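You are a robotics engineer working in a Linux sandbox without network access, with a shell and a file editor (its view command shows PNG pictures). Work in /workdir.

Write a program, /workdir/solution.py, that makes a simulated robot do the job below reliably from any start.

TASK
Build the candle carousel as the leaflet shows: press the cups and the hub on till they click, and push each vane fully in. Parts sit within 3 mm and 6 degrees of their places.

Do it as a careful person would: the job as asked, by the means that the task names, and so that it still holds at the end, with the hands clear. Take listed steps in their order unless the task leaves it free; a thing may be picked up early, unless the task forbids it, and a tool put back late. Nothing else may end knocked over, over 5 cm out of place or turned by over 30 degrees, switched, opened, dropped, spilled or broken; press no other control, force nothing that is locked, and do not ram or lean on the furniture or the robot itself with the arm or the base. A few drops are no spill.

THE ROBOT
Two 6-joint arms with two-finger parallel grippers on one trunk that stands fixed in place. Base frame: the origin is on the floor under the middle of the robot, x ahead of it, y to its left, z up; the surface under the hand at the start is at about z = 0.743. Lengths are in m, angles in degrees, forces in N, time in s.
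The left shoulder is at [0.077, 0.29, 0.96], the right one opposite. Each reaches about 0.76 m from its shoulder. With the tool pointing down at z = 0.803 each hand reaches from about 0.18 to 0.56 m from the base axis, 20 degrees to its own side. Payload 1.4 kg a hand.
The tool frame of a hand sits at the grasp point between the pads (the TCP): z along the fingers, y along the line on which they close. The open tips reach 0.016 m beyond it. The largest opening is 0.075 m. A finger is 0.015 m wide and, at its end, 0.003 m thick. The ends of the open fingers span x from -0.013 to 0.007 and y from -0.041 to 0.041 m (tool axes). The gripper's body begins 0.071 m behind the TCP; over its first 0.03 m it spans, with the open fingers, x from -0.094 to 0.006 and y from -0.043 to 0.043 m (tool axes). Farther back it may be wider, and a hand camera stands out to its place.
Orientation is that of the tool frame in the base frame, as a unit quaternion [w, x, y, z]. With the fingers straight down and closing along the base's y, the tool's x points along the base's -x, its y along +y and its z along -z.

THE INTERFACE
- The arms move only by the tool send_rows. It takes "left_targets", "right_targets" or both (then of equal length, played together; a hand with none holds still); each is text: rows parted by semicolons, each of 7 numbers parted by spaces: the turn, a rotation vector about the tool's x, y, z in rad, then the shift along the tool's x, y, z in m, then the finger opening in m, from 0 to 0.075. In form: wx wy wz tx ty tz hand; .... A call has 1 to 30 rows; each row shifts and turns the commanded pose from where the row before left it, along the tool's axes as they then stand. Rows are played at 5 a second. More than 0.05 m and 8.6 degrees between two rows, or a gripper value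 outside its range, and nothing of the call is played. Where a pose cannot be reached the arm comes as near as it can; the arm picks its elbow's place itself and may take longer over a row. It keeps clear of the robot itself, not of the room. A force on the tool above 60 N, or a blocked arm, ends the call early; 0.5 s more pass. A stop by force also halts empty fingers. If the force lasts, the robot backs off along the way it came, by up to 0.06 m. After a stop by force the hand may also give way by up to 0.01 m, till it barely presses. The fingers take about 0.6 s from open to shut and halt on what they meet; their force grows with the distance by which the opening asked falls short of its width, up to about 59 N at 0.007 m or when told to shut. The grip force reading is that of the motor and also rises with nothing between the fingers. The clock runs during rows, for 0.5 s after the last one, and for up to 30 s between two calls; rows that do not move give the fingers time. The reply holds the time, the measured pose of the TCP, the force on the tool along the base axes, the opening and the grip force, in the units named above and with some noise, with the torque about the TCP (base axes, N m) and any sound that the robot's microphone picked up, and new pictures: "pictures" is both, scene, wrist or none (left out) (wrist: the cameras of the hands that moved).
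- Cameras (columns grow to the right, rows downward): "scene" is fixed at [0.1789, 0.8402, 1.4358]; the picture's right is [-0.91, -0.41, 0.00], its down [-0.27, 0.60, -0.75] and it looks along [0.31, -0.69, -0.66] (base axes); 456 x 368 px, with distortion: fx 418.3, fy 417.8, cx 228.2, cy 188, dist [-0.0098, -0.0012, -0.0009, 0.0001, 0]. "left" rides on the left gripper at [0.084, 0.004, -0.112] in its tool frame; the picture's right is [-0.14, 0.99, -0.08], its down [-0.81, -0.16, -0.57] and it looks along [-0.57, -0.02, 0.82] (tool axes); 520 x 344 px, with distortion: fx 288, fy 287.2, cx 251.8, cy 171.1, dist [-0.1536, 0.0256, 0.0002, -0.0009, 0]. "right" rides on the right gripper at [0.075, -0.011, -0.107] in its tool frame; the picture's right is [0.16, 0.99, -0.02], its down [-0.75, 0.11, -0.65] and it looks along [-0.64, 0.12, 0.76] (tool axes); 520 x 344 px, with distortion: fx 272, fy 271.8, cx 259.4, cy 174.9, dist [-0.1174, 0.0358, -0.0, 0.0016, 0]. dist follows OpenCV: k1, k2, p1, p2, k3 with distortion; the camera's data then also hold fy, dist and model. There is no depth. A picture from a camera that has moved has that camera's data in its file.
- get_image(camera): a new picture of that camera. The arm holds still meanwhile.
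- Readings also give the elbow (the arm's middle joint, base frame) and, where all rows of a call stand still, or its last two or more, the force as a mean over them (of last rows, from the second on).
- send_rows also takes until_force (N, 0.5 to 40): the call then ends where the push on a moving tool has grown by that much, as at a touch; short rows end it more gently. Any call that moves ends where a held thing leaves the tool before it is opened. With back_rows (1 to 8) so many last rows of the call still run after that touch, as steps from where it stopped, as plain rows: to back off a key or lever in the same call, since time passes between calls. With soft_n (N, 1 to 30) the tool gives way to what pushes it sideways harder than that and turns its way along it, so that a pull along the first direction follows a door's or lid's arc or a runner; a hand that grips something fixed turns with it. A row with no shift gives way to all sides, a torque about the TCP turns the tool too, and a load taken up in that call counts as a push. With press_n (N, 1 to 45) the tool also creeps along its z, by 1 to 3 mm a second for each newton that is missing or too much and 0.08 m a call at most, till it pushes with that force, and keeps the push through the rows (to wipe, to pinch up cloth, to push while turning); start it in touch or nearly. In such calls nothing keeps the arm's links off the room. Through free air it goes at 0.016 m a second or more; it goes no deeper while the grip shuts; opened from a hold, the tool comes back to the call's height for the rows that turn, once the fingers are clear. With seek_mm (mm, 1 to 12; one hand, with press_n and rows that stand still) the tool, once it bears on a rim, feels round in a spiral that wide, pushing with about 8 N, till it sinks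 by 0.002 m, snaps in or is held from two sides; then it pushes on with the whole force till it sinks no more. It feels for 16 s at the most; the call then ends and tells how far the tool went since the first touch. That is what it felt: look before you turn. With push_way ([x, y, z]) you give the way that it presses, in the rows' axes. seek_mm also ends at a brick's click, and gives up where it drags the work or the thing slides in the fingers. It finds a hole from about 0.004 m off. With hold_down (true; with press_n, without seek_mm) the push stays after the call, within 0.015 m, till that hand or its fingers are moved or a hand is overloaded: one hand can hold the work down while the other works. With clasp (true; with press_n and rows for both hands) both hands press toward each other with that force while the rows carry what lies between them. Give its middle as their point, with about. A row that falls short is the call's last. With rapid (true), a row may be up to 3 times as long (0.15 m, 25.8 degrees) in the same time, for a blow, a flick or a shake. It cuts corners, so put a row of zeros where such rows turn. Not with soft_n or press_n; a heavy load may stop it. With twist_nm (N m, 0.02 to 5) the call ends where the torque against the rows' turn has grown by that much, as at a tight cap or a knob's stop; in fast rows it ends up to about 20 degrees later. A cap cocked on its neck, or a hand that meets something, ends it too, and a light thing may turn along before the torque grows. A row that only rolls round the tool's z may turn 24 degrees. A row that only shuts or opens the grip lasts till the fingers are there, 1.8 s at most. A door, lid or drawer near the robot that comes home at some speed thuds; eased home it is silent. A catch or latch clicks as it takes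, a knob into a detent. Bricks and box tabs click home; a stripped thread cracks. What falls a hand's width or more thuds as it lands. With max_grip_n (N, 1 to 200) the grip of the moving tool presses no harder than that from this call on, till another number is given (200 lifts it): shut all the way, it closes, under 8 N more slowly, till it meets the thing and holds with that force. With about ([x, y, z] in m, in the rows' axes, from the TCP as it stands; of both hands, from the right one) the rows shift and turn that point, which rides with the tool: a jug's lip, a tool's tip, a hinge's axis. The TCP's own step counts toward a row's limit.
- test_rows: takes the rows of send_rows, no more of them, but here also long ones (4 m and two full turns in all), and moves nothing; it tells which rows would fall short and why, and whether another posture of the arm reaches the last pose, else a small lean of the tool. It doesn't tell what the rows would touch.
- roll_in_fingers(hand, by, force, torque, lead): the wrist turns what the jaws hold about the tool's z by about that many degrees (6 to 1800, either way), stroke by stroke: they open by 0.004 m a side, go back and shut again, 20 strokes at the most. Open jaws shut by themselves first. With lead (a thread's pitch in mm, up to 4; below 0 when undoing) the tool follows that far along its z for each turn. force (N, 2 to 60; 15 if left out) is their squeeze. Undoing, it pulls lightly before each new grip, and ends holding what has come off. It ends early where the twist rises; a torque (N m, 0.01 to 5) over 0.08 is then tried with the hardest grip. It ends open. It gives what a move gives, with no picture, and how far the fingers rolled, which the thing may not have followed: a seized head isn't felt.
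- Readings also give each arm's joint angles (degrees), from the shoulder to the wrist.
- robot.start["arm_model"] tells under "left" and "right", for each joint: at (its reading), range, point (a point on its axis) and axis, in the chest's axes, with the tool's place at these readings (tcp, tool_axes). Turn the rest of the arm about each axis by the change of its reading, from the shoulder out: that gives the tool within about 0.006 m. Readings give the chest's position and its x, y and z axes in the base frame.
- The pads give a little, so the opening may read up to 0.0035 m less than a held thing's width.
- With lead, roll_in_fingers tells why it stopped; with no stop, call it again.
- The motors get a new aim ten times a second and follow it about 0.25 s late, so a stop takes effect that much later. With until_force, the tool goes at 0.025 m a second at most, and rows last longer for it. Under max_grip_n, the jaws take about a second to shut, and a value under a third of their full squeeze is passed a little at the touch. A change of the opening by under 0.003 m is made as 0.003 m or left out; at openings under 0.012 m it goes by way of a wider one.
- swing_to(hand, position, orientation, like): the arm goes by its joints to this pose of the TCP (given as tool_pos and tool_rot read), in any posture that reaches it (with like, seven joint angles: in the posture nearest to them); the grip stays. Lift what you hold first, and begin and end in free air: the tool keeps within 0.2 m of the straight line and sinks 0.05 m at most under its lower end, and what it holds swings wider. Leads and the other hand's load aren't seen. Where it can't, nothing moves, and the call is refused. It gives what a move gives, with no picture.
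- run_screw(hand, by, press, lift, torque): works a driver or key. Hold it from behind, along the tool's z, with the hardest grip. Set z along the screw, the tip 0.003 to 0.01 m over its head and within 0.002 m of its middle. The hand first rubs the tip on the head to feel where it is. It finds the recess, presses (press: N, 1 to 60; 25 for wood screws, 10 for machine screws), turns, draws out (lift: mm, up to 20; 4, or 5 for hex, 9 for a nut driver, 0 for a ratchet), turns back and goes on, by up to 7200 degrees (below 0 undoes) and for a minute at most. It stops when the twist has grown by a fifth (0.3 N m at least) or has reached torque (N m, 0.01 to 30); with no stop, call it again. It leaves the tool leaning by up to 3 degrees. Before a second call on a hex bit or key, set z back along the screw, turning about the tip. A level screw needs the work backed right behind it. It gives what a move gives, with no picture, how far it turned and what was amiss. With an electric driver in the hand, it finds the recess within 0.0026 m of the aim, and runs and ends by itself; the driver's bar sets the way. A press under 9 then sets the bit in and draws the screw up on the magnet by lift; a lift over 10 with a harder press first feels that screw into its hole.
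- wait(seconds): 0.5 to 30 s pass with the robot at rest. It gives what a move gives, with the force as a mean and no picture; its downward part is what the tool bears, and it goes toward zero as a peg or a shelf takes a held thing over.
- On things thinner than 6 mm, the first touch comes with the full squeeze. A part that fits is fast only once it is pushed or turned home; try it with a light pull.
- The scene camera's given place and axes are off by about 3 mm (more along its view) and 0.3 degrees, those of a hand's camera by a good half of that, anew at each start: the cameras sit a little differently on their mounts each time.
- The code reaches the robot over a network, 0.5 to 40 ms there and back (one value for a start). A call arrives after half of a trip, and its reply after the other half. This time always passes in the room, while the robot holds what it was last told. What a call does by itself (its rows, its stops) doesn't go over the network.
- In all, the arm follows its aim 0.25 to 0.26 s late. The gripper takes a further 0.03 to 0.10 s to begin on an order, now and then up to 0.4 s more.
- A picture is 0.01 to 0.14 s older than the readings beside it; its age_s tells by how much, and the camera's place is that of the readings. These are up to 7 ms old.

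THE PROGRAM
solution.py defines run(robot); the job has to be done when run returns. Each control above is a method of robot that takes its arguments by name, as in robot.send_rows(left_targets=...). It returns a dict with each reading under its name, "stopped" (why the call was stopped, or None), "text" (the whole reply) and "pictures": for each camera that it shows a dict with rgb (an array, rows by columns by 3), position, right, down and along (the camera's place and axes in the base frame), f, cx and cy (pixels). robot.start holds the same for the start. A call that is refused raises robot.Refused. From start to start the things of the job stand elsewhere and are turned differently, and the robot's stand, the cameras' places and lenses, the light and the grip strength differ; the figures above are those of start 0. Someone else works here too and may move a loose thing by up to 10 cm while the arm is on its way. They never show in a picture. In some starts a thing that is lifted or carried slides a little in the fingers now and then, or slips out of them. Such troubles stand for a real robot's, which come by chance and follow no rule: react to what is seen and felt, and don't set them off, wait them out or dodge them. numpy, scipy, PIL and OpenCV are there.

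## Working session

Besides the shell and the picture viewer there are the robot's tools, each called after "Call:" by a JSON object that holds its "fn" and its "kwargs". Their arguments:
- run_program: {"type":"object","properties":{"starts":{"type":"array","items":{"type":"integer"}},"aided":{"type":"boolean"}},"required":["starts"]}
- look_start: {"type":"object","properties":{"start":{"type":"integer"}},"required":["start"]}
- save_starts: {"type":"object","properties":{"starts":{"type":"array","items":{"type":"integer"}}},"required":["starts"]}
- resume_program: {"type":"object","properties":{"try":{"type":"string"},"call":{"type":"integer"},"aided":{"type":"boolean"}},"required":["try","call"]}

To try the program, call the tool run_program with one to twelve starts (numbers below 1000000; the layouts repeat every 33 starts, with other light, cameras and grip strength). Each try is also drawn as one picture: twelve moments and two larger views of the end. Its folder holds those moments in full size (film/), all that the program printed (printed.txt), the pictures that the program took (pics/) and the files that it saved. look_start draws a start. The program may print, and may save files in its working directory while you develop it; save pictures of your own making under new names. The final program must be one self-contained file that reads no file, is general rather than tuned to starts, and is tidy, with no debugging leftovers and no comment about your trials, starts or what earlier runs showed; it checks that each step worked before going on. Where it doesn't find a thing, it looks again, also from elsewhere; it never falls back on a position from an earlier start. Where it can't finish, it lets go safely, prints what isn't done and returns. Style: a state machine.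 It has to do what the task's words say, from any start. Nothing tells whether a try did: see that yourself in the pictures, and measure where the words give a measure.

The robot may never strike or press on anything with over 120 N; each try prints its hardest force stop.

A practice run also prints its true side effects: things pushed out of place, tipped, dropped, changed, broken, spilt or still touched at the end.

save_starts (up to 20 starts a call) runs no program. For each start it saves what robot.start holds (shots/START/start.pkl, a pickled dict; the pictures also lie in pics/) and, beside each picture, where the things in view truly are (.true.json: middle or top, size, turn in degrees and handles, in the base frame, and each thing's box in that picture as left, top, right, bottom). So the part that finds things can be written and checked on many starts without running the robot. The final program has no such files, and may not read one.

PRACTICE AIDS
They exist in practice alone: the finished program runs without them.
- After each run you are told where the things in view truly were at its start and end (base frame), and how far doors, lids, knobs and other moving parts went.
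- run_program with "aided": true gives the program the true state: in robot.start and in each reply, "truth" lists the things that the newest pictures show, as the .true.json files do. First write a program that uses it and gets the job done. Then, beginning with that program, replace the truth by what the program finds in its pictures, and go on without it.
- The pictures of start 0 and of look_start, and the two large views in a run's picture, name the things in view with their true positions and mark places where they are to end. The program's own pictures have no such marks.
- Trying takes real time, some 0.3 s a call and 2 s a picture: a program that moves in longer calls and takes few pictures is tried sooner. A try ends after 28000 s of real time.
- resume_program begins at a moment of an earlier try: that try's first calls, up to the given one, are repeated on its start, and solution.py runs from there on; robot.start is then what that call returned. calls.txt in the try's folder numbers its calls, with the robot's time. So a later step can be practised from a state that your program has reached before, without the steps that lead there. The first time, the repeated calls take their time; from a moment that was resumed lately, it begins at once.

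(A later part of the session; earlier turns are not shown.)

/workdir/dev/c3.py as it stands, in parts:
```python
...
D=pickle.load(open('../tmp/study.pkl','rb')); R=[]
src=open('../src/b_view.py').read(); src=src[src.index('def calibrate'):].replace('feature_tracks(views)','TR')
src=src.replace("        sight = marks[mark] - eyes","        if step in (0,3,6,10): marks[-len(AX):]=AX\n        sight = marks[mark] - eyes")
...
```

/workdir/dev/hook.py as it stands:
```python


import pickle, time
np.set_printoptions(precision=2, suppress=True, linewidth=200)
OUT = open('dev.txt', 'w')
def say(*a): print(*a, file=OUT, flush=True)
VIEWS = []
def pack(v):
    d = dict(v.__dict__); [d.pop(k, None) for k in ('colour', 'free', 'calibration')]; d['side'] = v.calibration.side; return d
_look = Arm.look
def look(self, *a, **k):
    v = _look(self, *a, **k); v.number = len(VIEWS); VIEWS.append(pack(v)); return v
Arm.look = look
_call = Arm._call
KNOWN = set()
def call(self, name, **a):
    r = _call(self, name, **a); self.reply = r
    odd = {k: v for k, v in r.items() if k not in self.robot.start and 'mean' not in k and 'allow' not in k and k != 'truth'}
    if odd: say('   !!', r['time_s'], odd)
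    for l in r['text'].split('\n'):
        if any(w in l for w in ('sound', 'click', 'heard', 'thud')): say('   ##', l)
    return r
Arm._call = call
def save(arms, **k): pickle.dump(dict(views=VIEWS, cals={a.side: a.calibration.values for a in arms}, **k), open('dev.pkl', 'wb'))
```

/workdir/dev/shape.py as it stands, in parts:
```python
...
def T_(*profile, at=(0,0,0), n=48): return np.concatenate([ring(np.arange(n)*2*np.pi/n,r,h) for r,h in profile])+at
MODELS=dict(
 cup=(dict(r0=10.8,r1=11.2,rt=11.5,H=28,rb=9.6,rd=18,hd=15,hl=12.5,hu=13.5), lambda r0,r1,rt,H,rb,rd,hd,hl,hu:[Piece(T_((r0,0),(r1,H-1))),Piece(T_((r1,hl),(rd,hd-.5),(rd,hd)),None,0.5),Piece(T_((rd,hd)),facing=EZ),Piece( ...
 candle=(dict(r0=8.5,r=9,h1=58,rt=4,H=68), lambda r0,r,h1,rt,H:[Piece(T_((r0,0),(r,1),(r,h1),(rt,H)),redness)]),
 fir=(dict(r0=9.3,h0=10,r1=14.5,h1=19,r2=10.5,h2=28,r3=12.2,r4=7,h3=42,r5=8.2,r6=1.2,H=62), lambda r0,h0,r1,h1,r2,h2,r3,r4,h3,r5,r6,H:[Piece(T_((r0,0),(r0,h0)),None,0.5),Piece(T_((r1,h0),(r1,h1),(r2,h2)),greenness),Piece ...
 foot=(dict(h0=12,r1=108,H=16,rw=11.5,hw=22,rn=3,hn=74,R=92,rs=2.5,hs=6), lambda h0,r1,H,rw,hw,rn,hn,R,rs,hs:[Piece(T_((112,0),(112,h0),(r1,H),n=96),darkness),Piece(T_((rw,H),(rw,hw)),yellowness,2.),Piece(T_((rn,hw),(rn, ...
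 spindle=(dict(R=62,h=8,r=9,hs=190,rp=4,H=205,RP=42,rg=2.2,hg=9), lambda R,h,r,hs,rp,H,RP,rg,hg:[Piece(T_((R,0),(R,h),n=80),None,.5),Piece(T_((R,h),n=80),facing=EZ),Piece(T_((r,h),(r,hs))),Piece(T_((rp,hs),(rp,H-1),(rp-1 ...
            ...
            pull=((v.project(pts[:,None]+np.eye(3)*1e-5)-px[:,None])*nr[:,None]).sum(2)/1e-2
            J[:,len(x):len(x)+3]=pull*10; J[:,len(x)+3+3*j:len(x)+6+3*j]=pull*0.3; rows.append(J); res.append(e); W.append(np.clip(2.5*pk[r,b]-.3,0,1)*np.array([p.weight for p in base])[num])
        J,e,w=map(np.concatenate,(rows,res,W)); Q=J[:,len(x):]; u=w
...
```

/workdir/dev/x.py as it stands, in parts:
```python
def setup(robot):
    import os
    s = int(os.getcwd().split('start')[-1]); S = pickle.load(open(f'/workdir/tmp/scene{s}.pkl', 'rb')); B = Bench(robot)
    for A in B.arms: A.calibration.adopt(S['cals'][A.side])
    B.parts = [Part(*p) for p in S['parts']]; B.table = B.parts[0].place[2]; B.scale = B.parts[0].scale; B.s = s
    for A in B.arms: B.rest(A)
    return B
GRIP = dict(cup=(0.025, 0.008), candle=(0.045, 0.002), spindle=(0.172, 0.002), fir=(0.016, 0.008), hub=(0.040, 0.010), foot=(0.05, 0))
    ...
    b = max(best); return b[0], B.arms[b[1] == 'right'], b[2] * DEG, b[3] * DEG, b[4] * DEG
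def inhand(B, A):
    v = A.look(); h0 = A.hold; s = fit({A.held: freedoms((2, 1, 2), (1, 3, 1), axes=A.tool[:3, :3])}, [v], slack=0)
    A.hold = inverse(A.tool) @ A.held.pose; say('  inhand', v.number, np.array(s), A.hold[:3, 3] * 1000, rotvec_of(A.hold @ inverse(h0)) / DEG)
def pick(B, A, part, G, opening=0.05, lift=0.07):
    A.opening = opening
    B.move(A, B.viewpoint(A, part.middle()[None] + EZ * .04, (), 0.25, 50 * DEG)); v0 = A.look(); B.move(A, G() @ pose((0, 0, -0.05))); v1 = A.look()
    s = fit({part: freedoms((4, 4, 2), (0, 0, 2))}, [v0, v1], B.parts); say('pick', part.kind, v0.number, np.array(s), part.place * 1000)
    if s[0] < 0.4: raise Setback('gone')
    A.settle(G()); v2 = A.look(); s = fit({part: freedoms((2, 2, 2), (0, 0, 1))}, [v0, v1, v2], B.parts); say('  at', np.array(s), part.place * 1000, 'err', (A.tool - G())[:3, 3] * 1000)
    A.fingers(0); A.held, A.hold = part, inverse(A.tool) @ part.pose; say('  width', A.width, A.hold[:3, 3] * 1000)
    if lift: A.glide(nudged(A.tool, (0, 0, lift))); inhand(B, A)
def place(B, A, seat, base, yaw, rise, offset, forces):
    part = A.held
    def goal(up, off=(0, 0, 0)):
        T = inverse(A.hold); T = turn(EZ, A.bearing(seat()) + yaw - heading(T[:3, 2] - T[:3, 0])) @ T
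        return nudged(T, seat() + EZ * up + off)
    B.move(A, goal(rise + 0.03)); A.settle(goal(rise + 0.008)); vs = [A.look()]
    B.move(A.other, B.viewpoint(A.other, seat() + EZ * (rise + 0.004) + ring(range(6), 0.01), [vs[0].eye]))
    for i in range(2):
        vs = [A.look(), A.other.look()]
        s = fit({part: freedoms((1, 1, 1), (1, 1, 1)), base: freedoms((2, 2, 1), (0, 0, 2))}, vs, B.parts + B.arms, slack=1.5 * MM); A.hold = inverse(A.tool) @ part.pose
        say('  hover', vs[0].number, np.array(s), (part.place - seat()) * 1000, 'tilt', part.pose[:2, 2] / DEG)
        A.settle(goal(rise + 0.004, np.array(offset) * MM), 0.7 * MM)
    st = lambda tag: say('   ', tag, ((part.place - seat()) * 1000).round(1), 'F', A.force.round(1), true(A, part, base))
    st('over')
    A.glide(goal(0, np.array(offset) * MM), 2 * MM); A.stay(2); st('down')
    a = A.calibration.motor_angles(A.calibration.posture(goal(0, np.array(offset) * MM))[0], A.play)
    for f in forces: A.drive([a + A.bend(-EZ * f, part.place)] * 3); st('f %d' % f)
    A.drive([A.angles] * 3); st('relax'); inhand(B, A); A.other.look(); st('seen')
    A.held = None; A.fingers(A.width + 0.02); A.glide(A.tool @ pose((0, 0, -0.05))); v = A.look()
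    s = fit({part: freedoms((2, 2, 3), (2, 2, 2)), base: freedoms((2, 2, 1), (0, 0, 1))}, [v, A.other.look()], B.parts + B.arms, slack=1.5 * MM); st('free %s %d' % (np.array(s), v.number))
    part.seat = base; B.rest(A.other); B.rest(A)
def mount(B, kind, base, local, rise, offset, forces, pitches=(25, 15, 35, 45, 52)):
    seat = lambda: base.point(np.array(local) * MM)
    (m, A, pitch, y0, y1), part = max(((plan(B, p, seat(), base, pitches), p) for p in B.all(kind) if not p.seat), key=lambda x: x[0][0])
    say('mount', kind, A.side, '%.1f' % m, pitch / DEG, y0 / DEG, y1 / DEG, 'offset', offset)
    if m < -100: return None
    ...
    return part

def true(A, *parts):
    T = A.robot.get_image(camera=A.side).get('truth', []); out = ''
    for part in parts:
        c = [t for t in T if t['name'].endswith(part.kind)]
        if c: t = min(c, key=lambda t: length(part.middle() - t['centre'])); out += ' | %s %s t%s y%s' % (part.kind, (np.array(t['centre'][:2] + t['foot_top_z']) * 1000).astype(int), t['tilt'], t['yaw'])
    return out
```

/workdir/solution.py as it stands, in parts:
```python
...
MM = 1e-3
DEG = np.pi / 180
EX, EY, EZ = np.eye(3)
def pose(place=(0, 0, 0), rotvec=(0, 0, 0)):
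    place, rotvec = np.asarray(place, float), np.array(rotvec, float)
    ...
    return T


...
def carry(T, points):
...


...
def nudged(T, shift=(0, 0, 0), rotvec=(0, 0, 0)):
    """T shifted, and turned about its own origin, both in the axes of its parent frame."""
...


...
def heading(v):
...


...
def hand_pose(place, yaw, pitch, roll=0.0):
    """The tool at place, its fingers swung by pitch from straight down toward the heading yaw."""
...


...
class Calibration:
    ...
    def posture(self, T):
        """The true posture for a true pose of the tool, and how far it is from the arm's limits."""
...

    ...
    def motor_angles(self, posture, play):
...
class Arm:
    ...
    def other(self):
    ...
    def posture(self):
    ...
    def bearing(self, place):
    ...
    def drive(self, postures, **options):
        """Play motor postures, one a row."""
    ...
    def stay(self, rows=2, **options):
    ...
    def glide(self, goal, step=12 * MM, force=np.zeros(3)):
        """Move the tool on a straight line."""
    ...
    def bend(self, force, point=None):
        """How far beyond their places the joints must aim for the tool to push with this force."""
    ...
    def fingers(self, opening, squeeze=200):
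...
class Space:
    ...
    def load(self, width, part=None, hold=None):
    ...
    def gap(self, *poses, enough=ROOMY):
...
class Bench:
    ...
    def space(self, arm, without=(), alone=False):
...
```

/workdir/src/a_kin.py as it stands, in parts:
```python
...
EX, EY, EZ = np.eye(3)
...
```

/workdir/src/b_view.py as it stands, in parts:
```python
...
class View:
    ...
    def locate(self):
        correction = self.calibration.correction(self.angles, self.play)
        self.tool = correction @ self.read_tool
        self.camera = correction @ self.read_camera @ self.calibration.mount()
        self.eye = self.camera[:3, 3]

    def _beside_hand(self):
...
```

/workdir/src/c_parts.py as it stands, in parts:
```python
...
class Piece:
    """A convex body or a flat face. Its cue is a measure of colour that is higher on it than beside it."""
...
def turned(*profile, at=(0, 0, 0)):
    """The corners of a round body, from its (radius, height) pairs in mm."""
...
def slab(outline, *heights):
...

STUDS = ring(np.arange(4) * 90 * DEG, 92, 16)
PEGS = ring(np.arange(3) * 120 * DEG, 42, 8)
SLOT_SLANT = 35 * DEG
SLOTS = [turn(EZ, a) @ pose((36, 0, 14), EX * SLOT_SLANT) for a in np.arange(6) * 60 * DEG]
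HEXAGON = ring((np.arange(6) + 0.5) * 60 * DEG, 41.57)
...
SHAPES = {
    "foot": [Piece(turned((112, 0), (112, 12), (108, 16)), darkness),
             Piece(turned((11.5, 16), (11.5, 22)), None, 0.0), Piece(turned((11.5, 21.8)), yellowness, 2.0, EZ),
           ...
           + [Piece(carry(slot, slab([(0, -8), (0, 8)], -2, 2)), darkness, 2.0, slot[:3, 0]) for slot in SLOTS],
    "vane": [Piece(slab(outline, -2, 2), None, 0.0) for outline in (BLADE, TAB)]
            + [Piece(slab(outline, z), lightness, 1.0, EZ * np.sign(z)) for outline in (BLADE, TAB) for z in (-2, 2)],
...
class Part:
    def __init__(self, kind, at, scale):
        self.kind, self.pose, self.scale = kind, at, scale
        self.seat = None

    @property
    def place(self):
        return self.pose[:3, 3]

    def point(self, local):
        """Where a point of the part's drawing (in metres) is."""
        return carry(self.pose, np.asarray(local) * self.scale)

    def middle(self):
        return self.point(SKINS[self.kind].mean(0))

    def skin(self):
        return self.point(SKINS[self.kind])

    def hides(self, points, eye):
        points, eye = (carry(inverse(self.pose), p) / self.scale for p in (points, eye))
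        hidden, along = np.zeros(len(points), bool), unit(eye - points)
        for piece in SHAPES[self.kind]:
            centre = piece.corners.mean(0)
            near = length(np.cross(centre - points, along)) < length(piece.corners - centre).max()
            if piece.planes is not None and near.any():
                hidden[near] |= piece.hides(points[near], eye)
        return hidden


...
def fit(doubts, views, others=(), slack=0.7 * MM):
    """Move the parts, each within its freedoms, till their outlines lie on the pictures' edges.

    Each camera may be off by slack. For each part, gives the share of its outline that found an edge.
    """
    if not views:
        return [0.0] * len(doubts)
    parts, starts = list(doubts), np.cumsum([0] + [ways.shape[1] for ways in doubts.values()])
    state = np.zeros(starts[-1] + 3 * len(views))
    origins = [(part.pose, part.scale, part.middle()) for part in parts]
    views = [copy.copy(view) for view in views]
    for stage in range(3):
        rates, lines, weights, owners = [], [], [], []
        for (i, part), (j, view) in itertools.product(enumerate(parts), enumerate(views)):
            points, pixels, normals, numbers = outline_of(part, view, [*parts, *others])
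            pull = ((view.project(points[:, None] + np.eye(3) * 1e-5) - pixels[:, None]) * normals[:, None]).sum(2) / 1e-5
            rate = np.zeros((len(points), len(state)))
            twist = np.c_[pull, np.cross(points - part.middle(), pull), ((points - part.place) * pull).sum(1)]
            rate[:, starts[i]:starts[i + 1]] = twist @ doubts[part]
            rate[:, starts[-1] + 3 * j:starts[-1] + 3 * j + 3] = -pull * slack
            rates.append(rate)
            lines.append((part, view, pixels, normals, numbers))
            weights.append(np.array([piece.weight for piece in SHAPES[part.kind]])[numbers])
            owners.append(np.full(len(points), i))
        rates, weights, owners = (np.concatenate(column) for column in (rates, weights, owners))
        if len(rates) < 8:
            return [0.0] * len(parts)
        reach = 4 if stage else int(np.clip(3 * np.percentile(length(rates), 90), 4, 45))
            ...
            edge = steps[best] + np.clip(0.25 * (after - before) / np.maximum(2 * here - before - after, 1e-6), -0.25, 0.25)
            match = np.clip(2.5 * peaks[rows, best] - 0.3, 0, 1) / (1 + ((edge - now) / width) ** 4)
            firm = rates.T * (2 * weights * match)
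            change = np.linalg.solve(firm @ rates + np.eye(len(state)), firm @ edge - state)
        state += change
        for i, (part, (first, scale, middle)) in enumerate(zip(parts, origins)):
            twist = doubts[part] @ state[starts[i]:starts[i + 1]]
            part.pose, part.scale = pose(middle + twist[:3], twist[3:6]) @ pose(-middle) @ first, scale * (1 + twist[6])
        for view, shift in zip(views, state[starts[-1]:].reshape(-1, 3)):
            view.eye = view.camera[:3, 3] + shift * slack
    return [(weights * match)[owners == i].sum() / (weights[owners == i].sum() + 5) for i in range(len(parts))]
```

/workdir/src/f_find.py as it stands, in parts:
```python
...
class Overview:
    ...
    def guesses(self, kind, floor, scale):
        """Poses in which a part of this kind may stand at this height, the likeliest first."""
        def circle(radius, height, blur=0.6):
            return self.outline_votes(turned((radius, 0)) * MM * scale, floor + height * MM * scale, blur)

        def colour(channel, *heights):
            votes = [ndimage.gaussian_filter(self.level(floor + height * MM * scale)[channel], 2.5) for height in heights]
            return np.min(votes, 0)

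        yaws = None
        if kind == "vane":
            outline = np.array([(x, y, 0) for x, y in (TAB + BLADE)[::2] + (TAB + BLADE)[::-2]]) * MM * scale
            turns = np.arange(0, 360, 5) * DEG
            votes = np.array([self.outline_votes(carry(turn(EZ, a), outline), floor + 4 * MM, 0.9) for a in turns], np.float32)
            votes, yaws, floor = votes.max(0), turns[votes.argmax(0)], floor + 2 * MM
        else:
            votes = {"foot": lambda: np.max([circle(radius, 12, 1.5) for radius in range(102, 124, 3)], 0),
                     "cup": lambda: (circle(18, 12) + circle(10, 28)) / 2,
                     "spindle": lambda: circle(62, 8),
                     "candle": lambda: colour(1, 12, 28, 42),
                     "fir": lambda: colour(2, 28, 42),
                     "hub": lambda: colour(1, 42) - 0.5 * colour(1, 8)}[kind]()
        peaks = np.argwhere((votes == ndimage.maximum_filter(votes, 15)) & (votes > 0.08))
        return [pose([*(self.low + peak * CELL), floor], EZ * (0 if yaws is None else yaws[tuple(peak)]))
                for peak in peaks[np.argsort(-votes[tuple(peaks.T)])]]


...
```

View /workdir/tmp/cup.png

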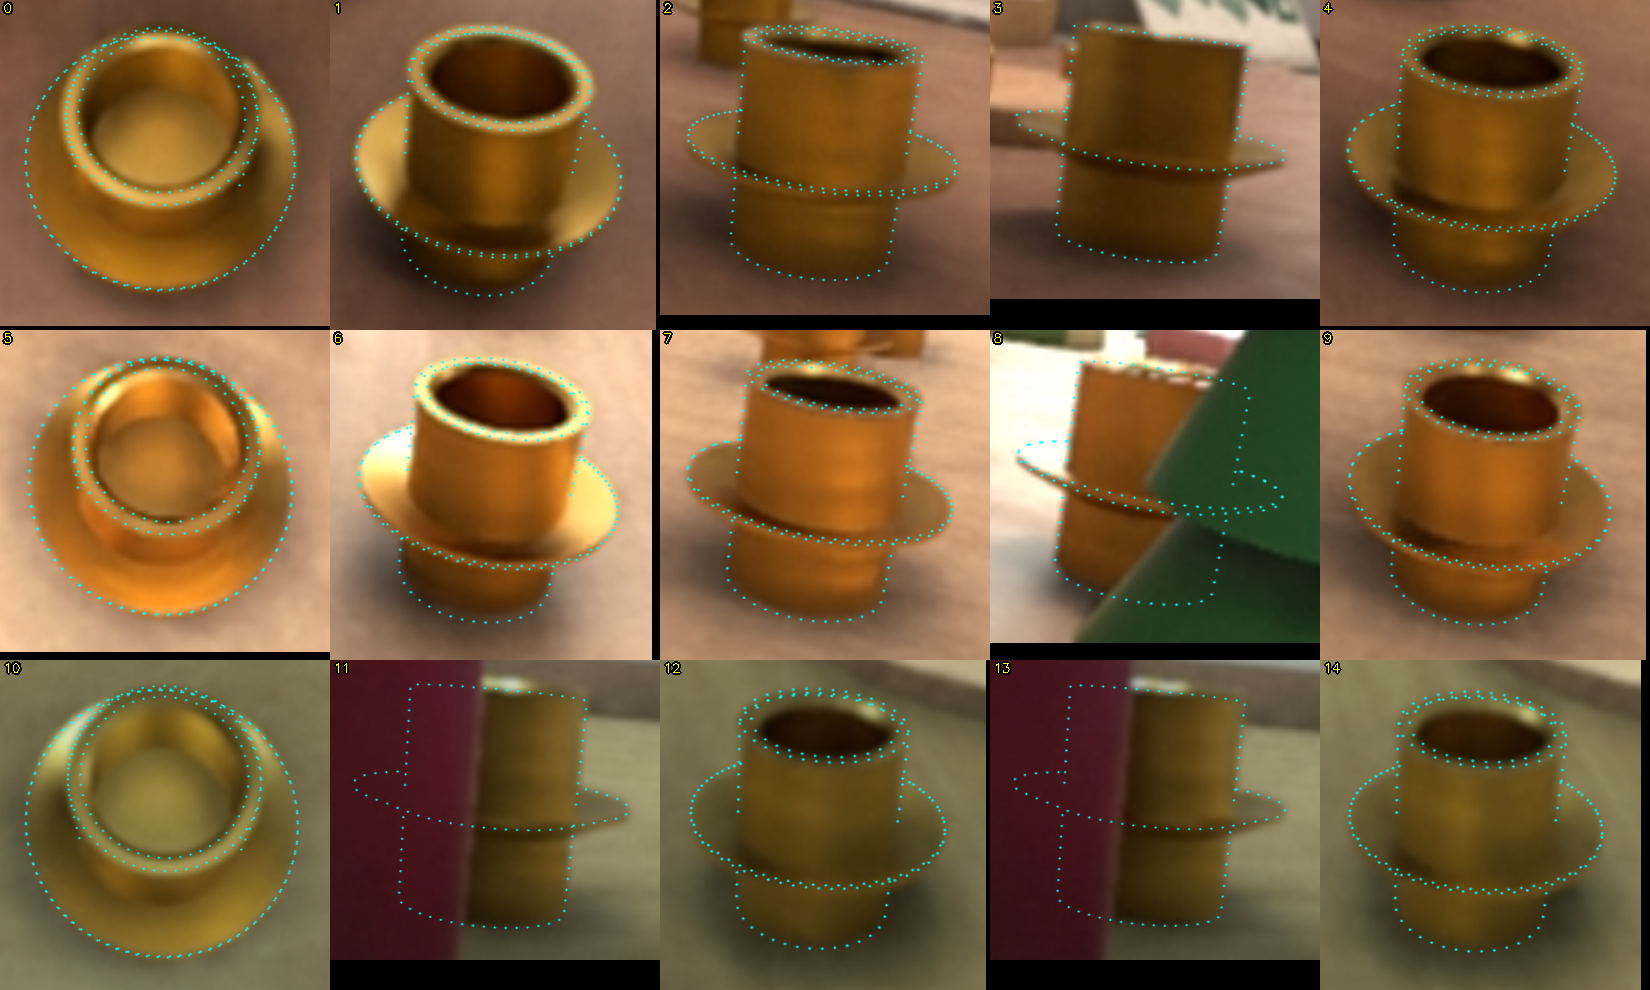

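```bash
cd /workdir/dev && python3 - <<'E'
s=open('shape.py').read()
a=s.index(" cup=(dict"); b=s.index(" candle=(dict")
s=s[:a]+" cup=(dict(r0=10.9,r1=11.6,rt=12,H=28,rb=9.3,hb=27.3,rd=18,hd=14.5,hl=12), lambda r0,r1,rt,H,rb,hb,rd,hd,hl:[Piece(T_((r0,0),(r1,H-1.5))),Piece(T_((r1,hl),(rd,hd-.5),(rd,hd)),None,0.5),Piece(T_((rd,hd)),facing=EZ),Piece(T_((rt,H)),lightness,facing=EZ),Piece(T_((rb,hb)),darkness,facing=EZ)]),\n"+s[b:]
s=s.replace("pull*0.3","pull*0.7").replace("h0=12,r1=108,H=16,rw=11.5,hw=22,rn=3,hn=74,R=92,rs=2.5,hs=6","h0=14,r1=108,H=18,rw=11,hw=23,rn=3,hn=74,R=90,rs=2.8,hs=7").replace("r0=9.3,h0=10,r1=14.5,h1=19,r2=10.5,h2=28,r3=12.2,r4=7,h3=42","r0=9,h0=12,r1=14.5,h1=21,r2=9,h2=31,r3=12,r4=6,h3=44")
open('shape.py','w').write(s)
E
for k in cup fir hub foot spindle; do python3 shape.py $k 1; done; python3 -c "
import cv2,numpy as np
ims=[cv2.imread(f'../tmp/{k}.png') for k in ('fir','hub','foot','spindle')]
w=max(i.shape[1] for i in ims); cv2.imwrite('../tmp/a.png',np.vstack([np.pad(i,((0,0),(0,w-i.shape[1]),(0,0))) for i in ims]))"
```

```text
cup r0=10.9 r1=11.9 rt=12.2 H=28.6 rb=10.3 hb=28.4 rd=18.1 hd=14.5 hl=11.7 [0.7  0.59 0.72 0.69 0.57 0.64]
fir r0=8.9 h0=12.2 r1=14.5 h1=21.3 r2=8.8 h2=30.5 r3=12.1 r4=5.8 h3=43.6 r5=8.5 r6=0.9 H=61.5 [0.74 0.74 0.75]
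hub a=36.3 H=28.3 rk=11.0 h1=44.1 r2=9.0 h2=49.5 h3=52.6 zs=14.2 w=7.8 t=2.3 sl=34.8 [0.91 0.92 0.9 ]
foot h0=14.2 r1=108.4 H=18.2 rw=10.8 hw=23.8 rn=2.7 hn=74.6 R=90.2 rs=3.0 hs=7.0 [0.76 0.83 0.64]
spindle R=62.3 h=7.9 r=8.9 hs=188.8 rp=3.8 H=203.8 RP=43.2 rg=2.5 hg=7.8 [0.69 0.85 0.74]
```

View /workdir/tmp/a.png

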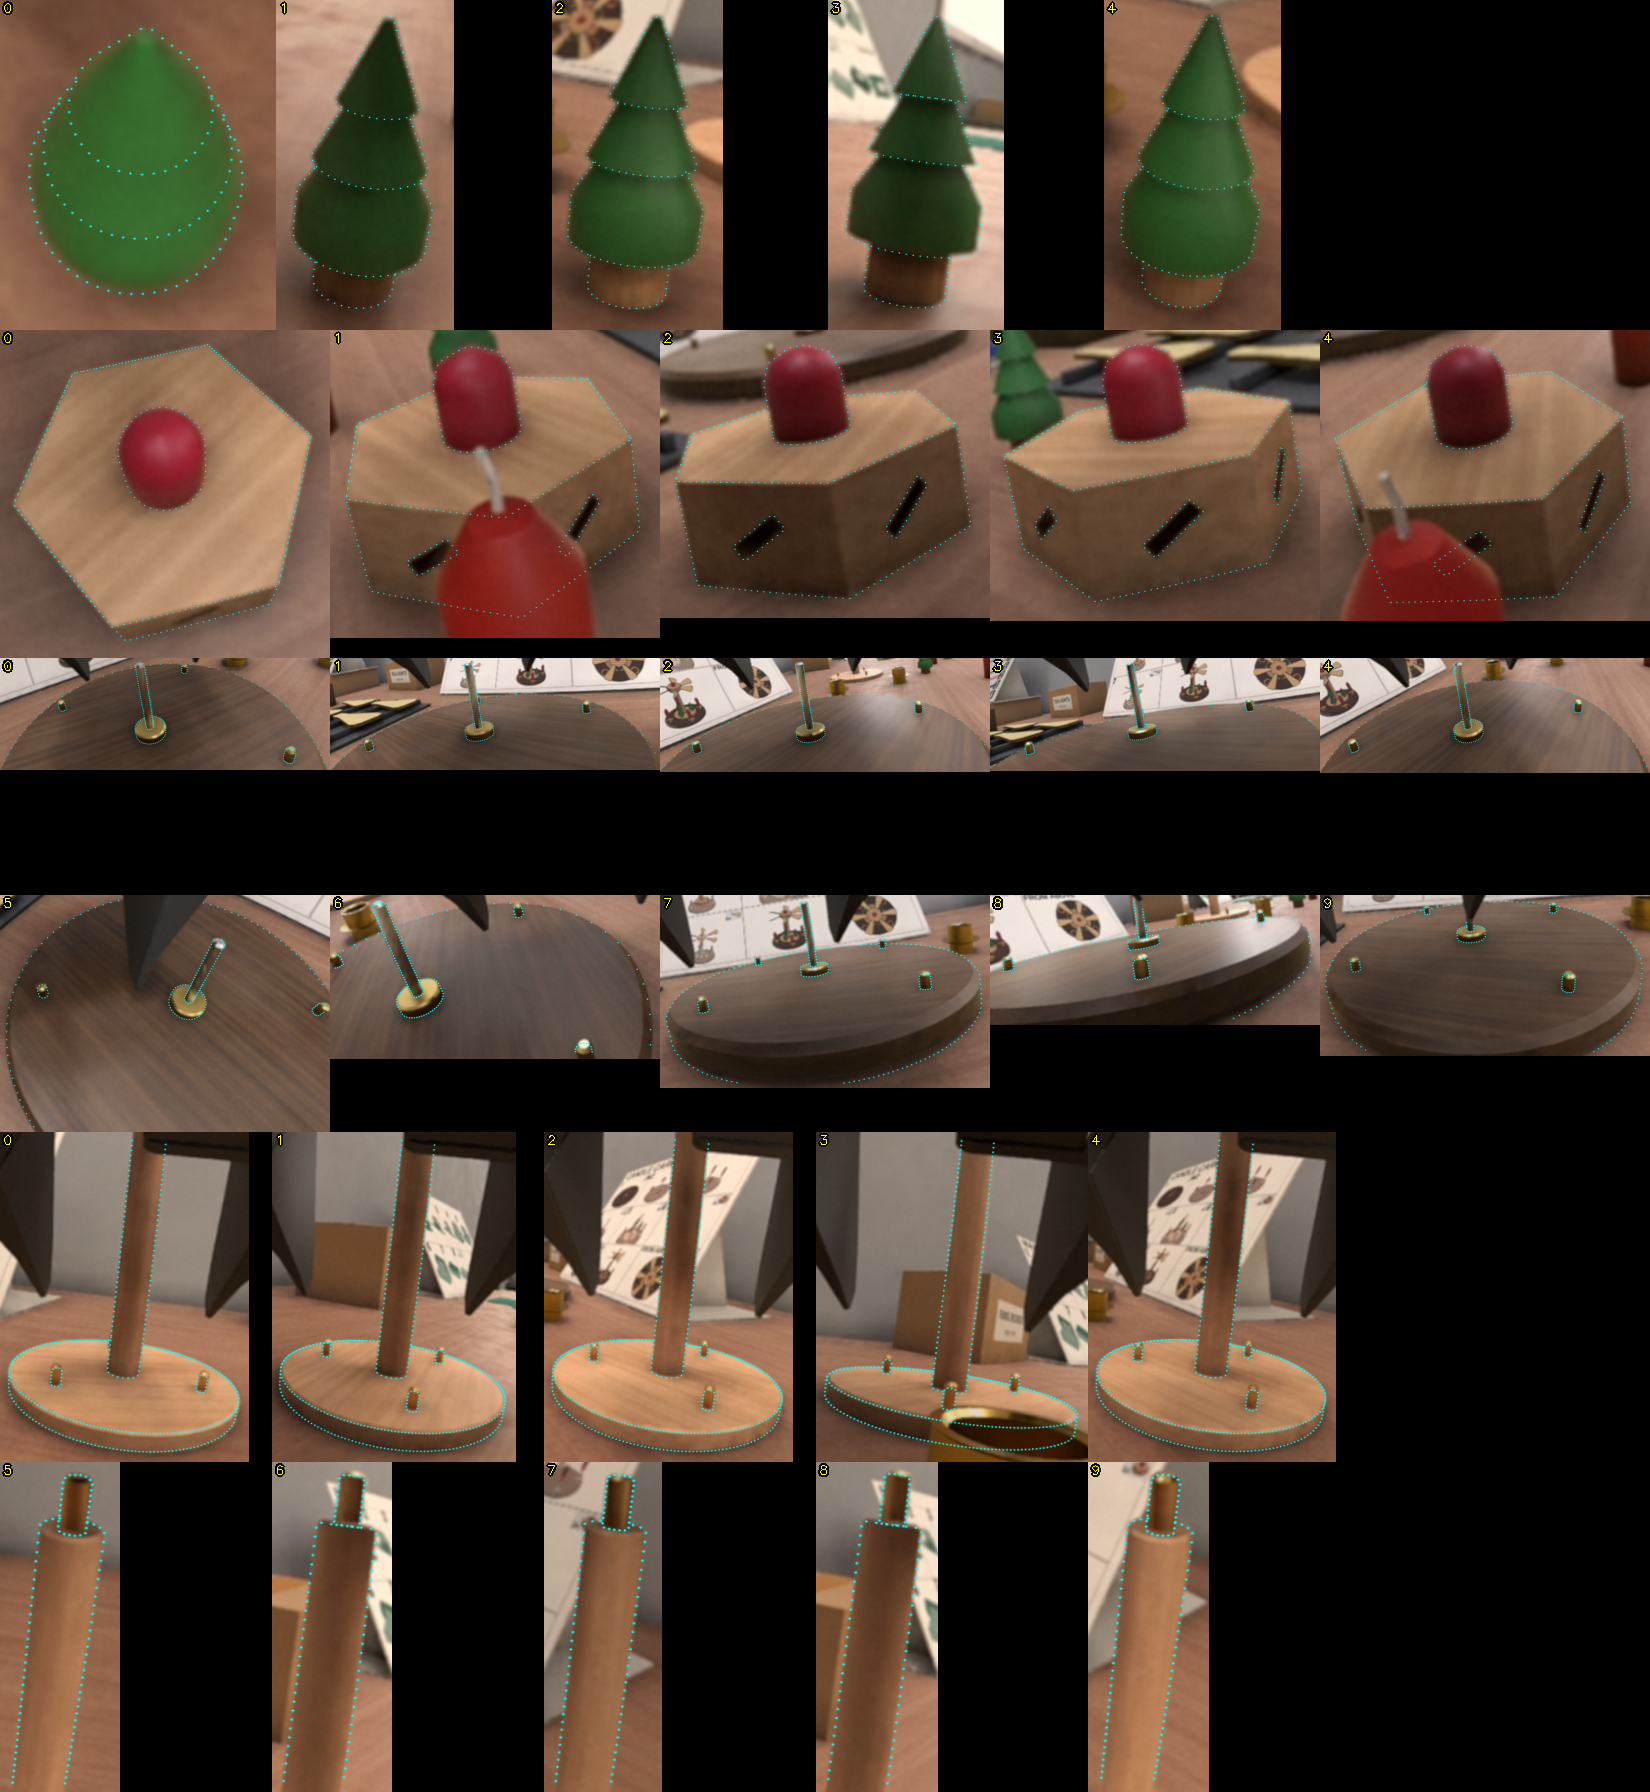

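```bash
cd /workdir && python3 - <<'E'
p='src/c_parts.py'; s=open(p).read()
s=s.replace("90 * DEG, 92, 16)","90 * DEG, 90, 18)").replace("120 * DEG, 42, 8)","120 * DEG, 43, 8)")
a=s.index('    "foot": [Piece'); b=s.index('    "vane": [Piece')
s=s[:a]+'''    "foot": [Piece(turned((112, 0), (112, 14), (108.3, 18)), darkness, 0.6), Piece(turned((10.8, 18), (10.8, 23.6)), yellowness),
             Piece(turned((2.7, 23.6), (2.7, 73), (1.7, 74)))]
            + [Piece(turned((3, 0), (3, 6), (2.3, 7), at=stud), yellowness, 2.0) for stud in STUDS],
    "cup": [Piece(turned((10.9, 0), (11.7, 27.2))), Piece(turned((11.5, 12), (18, 14), (18, 14.4)), None, 0.3),
            Piece(turned((18, 14.4)), facing=EZ), Piece(turned((11.8, 28.3)), None, 0.5, EZ), Piece(turned((10, 28.2)), None, 0.5, EZ)],
    "candle": [Piece(turned((8.2, 0), (9, 1), (9, 60), (4.3, 68.2)), redness)],
    "spindle": [Piece(turned((62, 0), (62, 8)), None, 0.5), Piece(turned((62, 8)), facing=EZ), Piece(turned((9, 8), (9, 188), (7.5, 190))),
                Piece(turned((3.9, 190), (3.9, 203), (2.8, 204.2)))]
               + [Piece(turned((2.5, 0), (2.5, 7), (1.8, 8), at=peg), yellowness, 2.0) for peg in PEGS],
    "fir": [Piece(turned((9, 0), (9, 12.1)), None, 0.5), Piece(turned((14.5, 12.1), (14.5, 21.2), (8.8, 30.5)), greenness),
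            Piece(turned((12.1, 30.5), (5.8, 43.6)), greenness), Piece(turned((8.5, 43.6), (0.9, 61.7)), greenness)],
    "hub": [Piece(slab(HEXAGON, 0, 28), None, 0.5), Piece(slab(HEXAGON, 28), facing=EZ),
            Piece(turned((11, 28), (11, 44), (8.9, 49.3), (3, 52.4)), redness)]
           + [Piece(carry(slot, slab([(0, -7.8), (0, 7.8)], -2.3, 2.3)), darkness, 2.0, slot[:3, 0]) for slot in SLOTS],
'''+s[b:]
s=s.replace("state = np.zeros(starts[-1] + 3 * len(views))","state = np.zeros(starts[-1] + 6 * len(views))")
s=s.replace("    views = [copy.copy(view) for view in views]\n","    cameras, views = [view.camera for view in views], [copy.copy(view) for view in views]\n")
s=s.replace("rate[:, starts[-1] + 3 * j:starts[-1] + 3 * j + 3] = -pull * slack","rate[:, starts[-1] + 6 * j:starts[-1] + 6 * j + 6] = -slack * np.c_[pull, 3 * np.cross(points - view.eye, pull)]")
s=s.replace("""        for view, shift in zip(views, state[starts[-1]:].reshape(-1, 3)):
            view.eye = view.camera[:3, 3] + shift * slack
""","""        for view, camera, twist in zip(views, cameras, slack * state[starts[-1]:].reshape(-1, 6)):
            view.camera = nudged(camera, twist[:3], 3 * twist[3:])
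""")
open(p,'w').write(s)
p='src/b_view.py'; s=open(p).read()
s=s.replace("""        self.eye = self.camera[:3, 3]
""","""
    @property
    def eye(self):
        return self.camera[:3, 3]
""")
open(p,'w').write(s)
p='src/f_find.py'; s=open(p).read()
s=s.replace("circle(18, 12)","circle(18, 14)").replace("circle(radius, 12, 1.5)","circle(radius, 14, 1.5)").replace("colour(1, 12, 28, 42)","colour(1, 14, 28, 42)")
open(p,'w').write(s)
p='dev/x.py'; s=open(p).read()
a=s.index("GRIP = "); b=s.index("def inhand")
s=s[:a]+'''GRIP = dict(cup=16.5, candle=26, spindle=130, fir=10, hub=30.5, foot=30)
def grasp_of(A, part, at, yaw, pitch):
    return hand_pose(at + EZ * (GRIP[part.kind] * part.scale + 2 * np.cos(pitch) + 4 * np.sin(pitch)) * MM, A.bearing(at) + yaw, pitch) @ pose((-0.003, 0, -0.014))
def plan(B, part, seat, base, pitches=(25, 15, 35, 45, 52), arms=None):
    best = []
    for A in arms or B.arms:
        S = B.space(A, [], alone=True).load(0.045)
        for p in pitches:
            res = []
            for at in (part.place, seat):
                c = []
                for y in range(-90, 91, 15):
                    G = grasp_of(A, part, at, y * DEG, p * DEG); c.append((min(S.gap(G, nudged(G, EZ * 0.09), G @ pose((0, 0, -0.05)), enough=0.006), 0.006) * 1000 - abs(y) / 60, y))
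                res.append(max(c))
            best.append((res[0][0] + res[1][0] - abs(p - pitches[0]) / 30, A.side, p, res[0][1], res[1][1]))
    b = max(best); return b[0], B.arms[b[1] == 'right'], b[2] * DEG, b[3] * DEG, b[4] * DEG
'''+s[b:]
s=s.replace("* 1000).astype(int)","* 1000).round().astype(int)").replace("opening=0.05,","opening=0.045,").replace("part.middle()[None] + EZ * .04","part.middle()[None] + EZ * .04 - EX * .02")
s=s.replace("""    A.glide(goal(0, np.array(offset) * MM), 2 * MM); A.stay(2); st('down')
    a = A.calibration.motor_angles(A.calibration.posture(goal(0, np.array(offset) * MM))[0], A.play)
    for f in forces: A.drive([a + A.bend(-EZ * f, part.place)] * 3); st('f %d' % f)
    A.drive([A.angles] * 3); st('relax'); inhand(B, A); A.other.look(); st('seen')
    A.held = None; A.fingers(A.width + 0.02)""","""    for up in np.arange(rise + 0.002, -0.001, -0.002):
        A.glide(goal(up, np.array(offset) * MM))
        if (part.place - seat())[2] > up + 0.003: break
    A.stay(2); st('down to %.0f' % (up * 1000)); A.sounds = ''; G = A.tool; P = part.pose
    for f in forces:
        for k in range(20):
            z = (part.place - seat())[2] + 0.00025 * f
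            a = A.calibration.motor_angles(A.calibration.posture(nudged(G, EZ * (max(z, 0) - P[2, 3] + seat()[2])))[0], A.play)
            A.drive([a + A.bend(-EZ * f, part.place)] * 3)
            if (part.place - seat())[2] + 0.00025 * f > z - 0.002 or A.sounds: break
        st('f %d (%d)' % (f, k))
        if A.sounds: break
    A.drive([A.angles] * 2); A.drive([A.angles] * 2); st('relax'); part.pose = pose(seat(), EZ * heading(part.pose[:, 0]))
    A.held = None; A.fingers(A.width + 0.016)""")
open(p,'w').write(s)
E
cat > dev/e10.py <<'E'
def run(robot):
    B = setup(robot); foot = B.parts[0]
    try:
        studs = sorted(STUDS, key=lambda s: foot.point(s * MM)[0])
        cup = mount(B, 'cup', foot, studs[0], 7, (0, 0, 0), (10, 15, 20, 25, 30, 35, 40, 45, 50))
        mount(B, 'candle', cup, (0, 0, 14), 14, (0, 0, 0), (4, 8, 14, 20))
        sp = mount(B, 'spindle', foot, (0, 0, 24), 50, (0, 0, 0), (4, 8, 14, 20), (45, 35, 55))
        mount(B, 'fir', sp, min(PEGS, key=lambda s: sp.point(s * MM)[0]), 8, (0, 0, 0), (4, 8, 14, 20), (50, 45, 55))
        mount(B, 'hub', sp, (0, 0, 190), 14, (0, 0, 0), (5, 10, 15, 20, 25, 30, 35, 40, 45), (45, 35, 55))
    except Setback as e: say(e)
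    finally: save(B.arms, parts=[(p.kind, p.pose, p.scale) for p in B.parts])
E
cd dev; python3 d1.py 012_start{0,1,2,3,5,6,8,9} | grep -E "err|foot 0|cup" | sed 's/.*vane[^;]*;//' | cut -c1-100; cd ..; cat src/*.py dev/hook.py dev/x.py dev/e10.py > solution.py
```

```text
  foot 0.77 k 0.945 true 0.951 ['0.77', '0.13', '0.15', '0.22', '0.11']
   cup 0.68 0.74 0.68 0.63 0.60 0.49 0.39 0.48;
   err mean [-0.94  0.84 -0.74] max dev [3.51 1.05 1.97] yaw foot 0.2 spindle -0.3 20 3.2s 12.0s
  foot 0.75 k 1.006 true 1.004 ['0.75', '0.20', '0.22', '0.11', '0.15']
   cup 0.56 0.65 0.67 0.57 0.39 0.55 0.37 0.40;
   err mean [ 0.5   1.6  -2.73] max dev [1.54 3.42 2.33] yaw foot 0.1 spindle -0.2 20 3.3s 12.1s
  foot 0.77 k 0.968 true 0.978 ['0.77', '0.16', '0.18', '0.16', '0.25']
   cup 0.71 0.71 0.65 0.67 0.53 0.40 0.59 0.43;
   err mean [-0.81  1.21  1.42] max dev [2.09 0.61 1.67] yaw foot -0.1 spindle 0.0 20 3.3s 12.2s
  foot 0.76 k 1.055 true 1.049 ['0.76', '0.12', '0.19', '0.16', '0.07']
   cup 0.69 0.66 0.71 0.60 0.44 0.51 0.45 0.44;
   err mean [ 1.5  -0.49 -0.49] max dev [4.55 3.73 1.74] yaw foot 0.6 spindle 0.4 20 3.2s 11.9s
  foot 0.75 k 0.933 true 0.938 ['0.75', '0.07', '0.07', '0.14', '0.18']
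   cup 0.70 0.75 0.69 0.71 0.44 0.56 0.37 0.41;
   err mean [-0.32  1.28 -1.16] max dev [1.24 2.54 1.06] yaw foot -0.3 spindle -0.2 20 3.5s 11.8s
  foot 0.75 k 1.010 true 1.013 ['0.75', '0.14', '0.13', '0.15', '0.17']
   cup 0.74 0.69 0.73 0.74 0.42 0.38 0.45 0.30;
   err mean [-0.15  0.87  0.49] max dev [2.08 3.51 2.41] yaw foot -0.1 spindle -0.4 20 3.9s 12.8s
  foot 0.75 k 0.986 true 0.982 ['0.75', '0.14', '0.18', '0.12', '0.15']
   cup 0.71 0.71 0.70 0.54 0.42 0.56 0.47 0.35;
   err mean [-11.73 -11.57  -1.9 ] max dev [181.65 184.03   2.2 ] yaw foot 0.2 spindle 0.3 20 3.4s 1
  foot 0.81 k 0.956 true 0.951 ['0.81', '0.24', '0.15', '0.15', '0.20']
   cup 0.84 0.77 0.71 0.72 0.45 0.56 0.51 0.39;
   err mean [ 0.02  1.   -1.69] max dev [2.89 3.85 1.32] yaw foot 0.1 spindle 0.3 20 3.4s 12.0s
```

Call:
{"fn": "run_program", "kwargs": {"starts": [9], "aided": true}}

```text
start 9: the program ran to its end; ended at 14 s after 10 calls; force stops 0; side effects: none; picture: runs/022_start9/film.png
truly, at the start (base frame, m): carousel foot middle [0.432, -0.005, 0.779], turned -84.0 degrees; carousel spindle middle [0.53, -0.249, 0.842], turned 175.0 degrees; little fir middle [0.287, -0.253, 0.774], turned 8.0 degrees; little fir middle [0.362, 0.246, 0.774], turned 151.0 degrees; little fir middle [0.218, -0.363, 0.774], turned -58.0 degrees; red candle middle [0.257, 0.315, 0.777], turned 89.0 degrees; red candle middle [0.246, -0.06, 0.777], turned 171.0 degrees; red candle middle [0.49, -0.365, 0.777], turned 16.0 degrees; red candle middle [0.41, -0.45, 0.777], turned -53.0 degrees; fan vane middle [0.446, 0.296, 0.761], turned -90.0 degrees; fan vane middle [0.509, 0.295, 0.761], turned -90.0 degrees; fan vane middle [0.572, 0.295, 0.761], turned -90.0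 degrees; fan vane middle [0.445, 0.174, 0.761], turned -90.0 degrees; fan vane middle [0.508, 0.174, 0.761], turned -90.0 degrees; fan vane middle [0.571, 0.173, 0.761], turned -90.0 degrees; candle cup middle [0.408, -0.261, 0.758], turned -119.0 degrees
truly, at the end (base frame, m): carousel foot middle [0.432, -0.005, 0.779], turned -84.0 degrees; carousel spindle middle [0.53, -0.249, 0.842], turned 175.0 degrees; little fir middle [0.287, -0.253, 0.774], turned 8.0 degrees; little fir middle [0.362, 0.246, 0.774], turned 151.0 degrees; little fir middle [0.218, -0.363, 0.774], turned -58.0 degrees; red candle middle [0.257, 0.315, 0.777], turned 89.0 degrees; red candle middle [0.246, -0.06, 0.777], turned 171.0 degrees; red candle middle [0.49, -0.365, 0.777], turned 16.0 degrees; red candle middle [0.41, -0.45, 0.777], turned -53.0 degrees; fan vane middle [0.446, 0.296, 0.761], turned -90.0 degrees; fan vane middle [0.509, 0.295, 0.761], turned -90.0 degrees; fan vane middle [0.572, 0.295, 0.761], turned -90.0 degrees; fan vane middle [0.445, 0.174, 0.761], turned -90.0 degrees; fan vane middle [0.508, 0.174, 0.761], turned -90.0 degrees; fan vane middle [0.571, 0.173, 0.761], turned -90.0 degrees; candle cup middle [0.445, -0.324, 0.758], turned -118.0 degrees
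```

```bash
cd /workdir && cat runs/022_start9/dev.txt | sed 's/  */ /g' | cut -c1-170
```

```text
mount cup right 11.4 25.0 0.0 0.0 offset (0, 0, 0)
pick cup 0 [0.35] [ 405.5 -263.08 742.9 ]
gone
```

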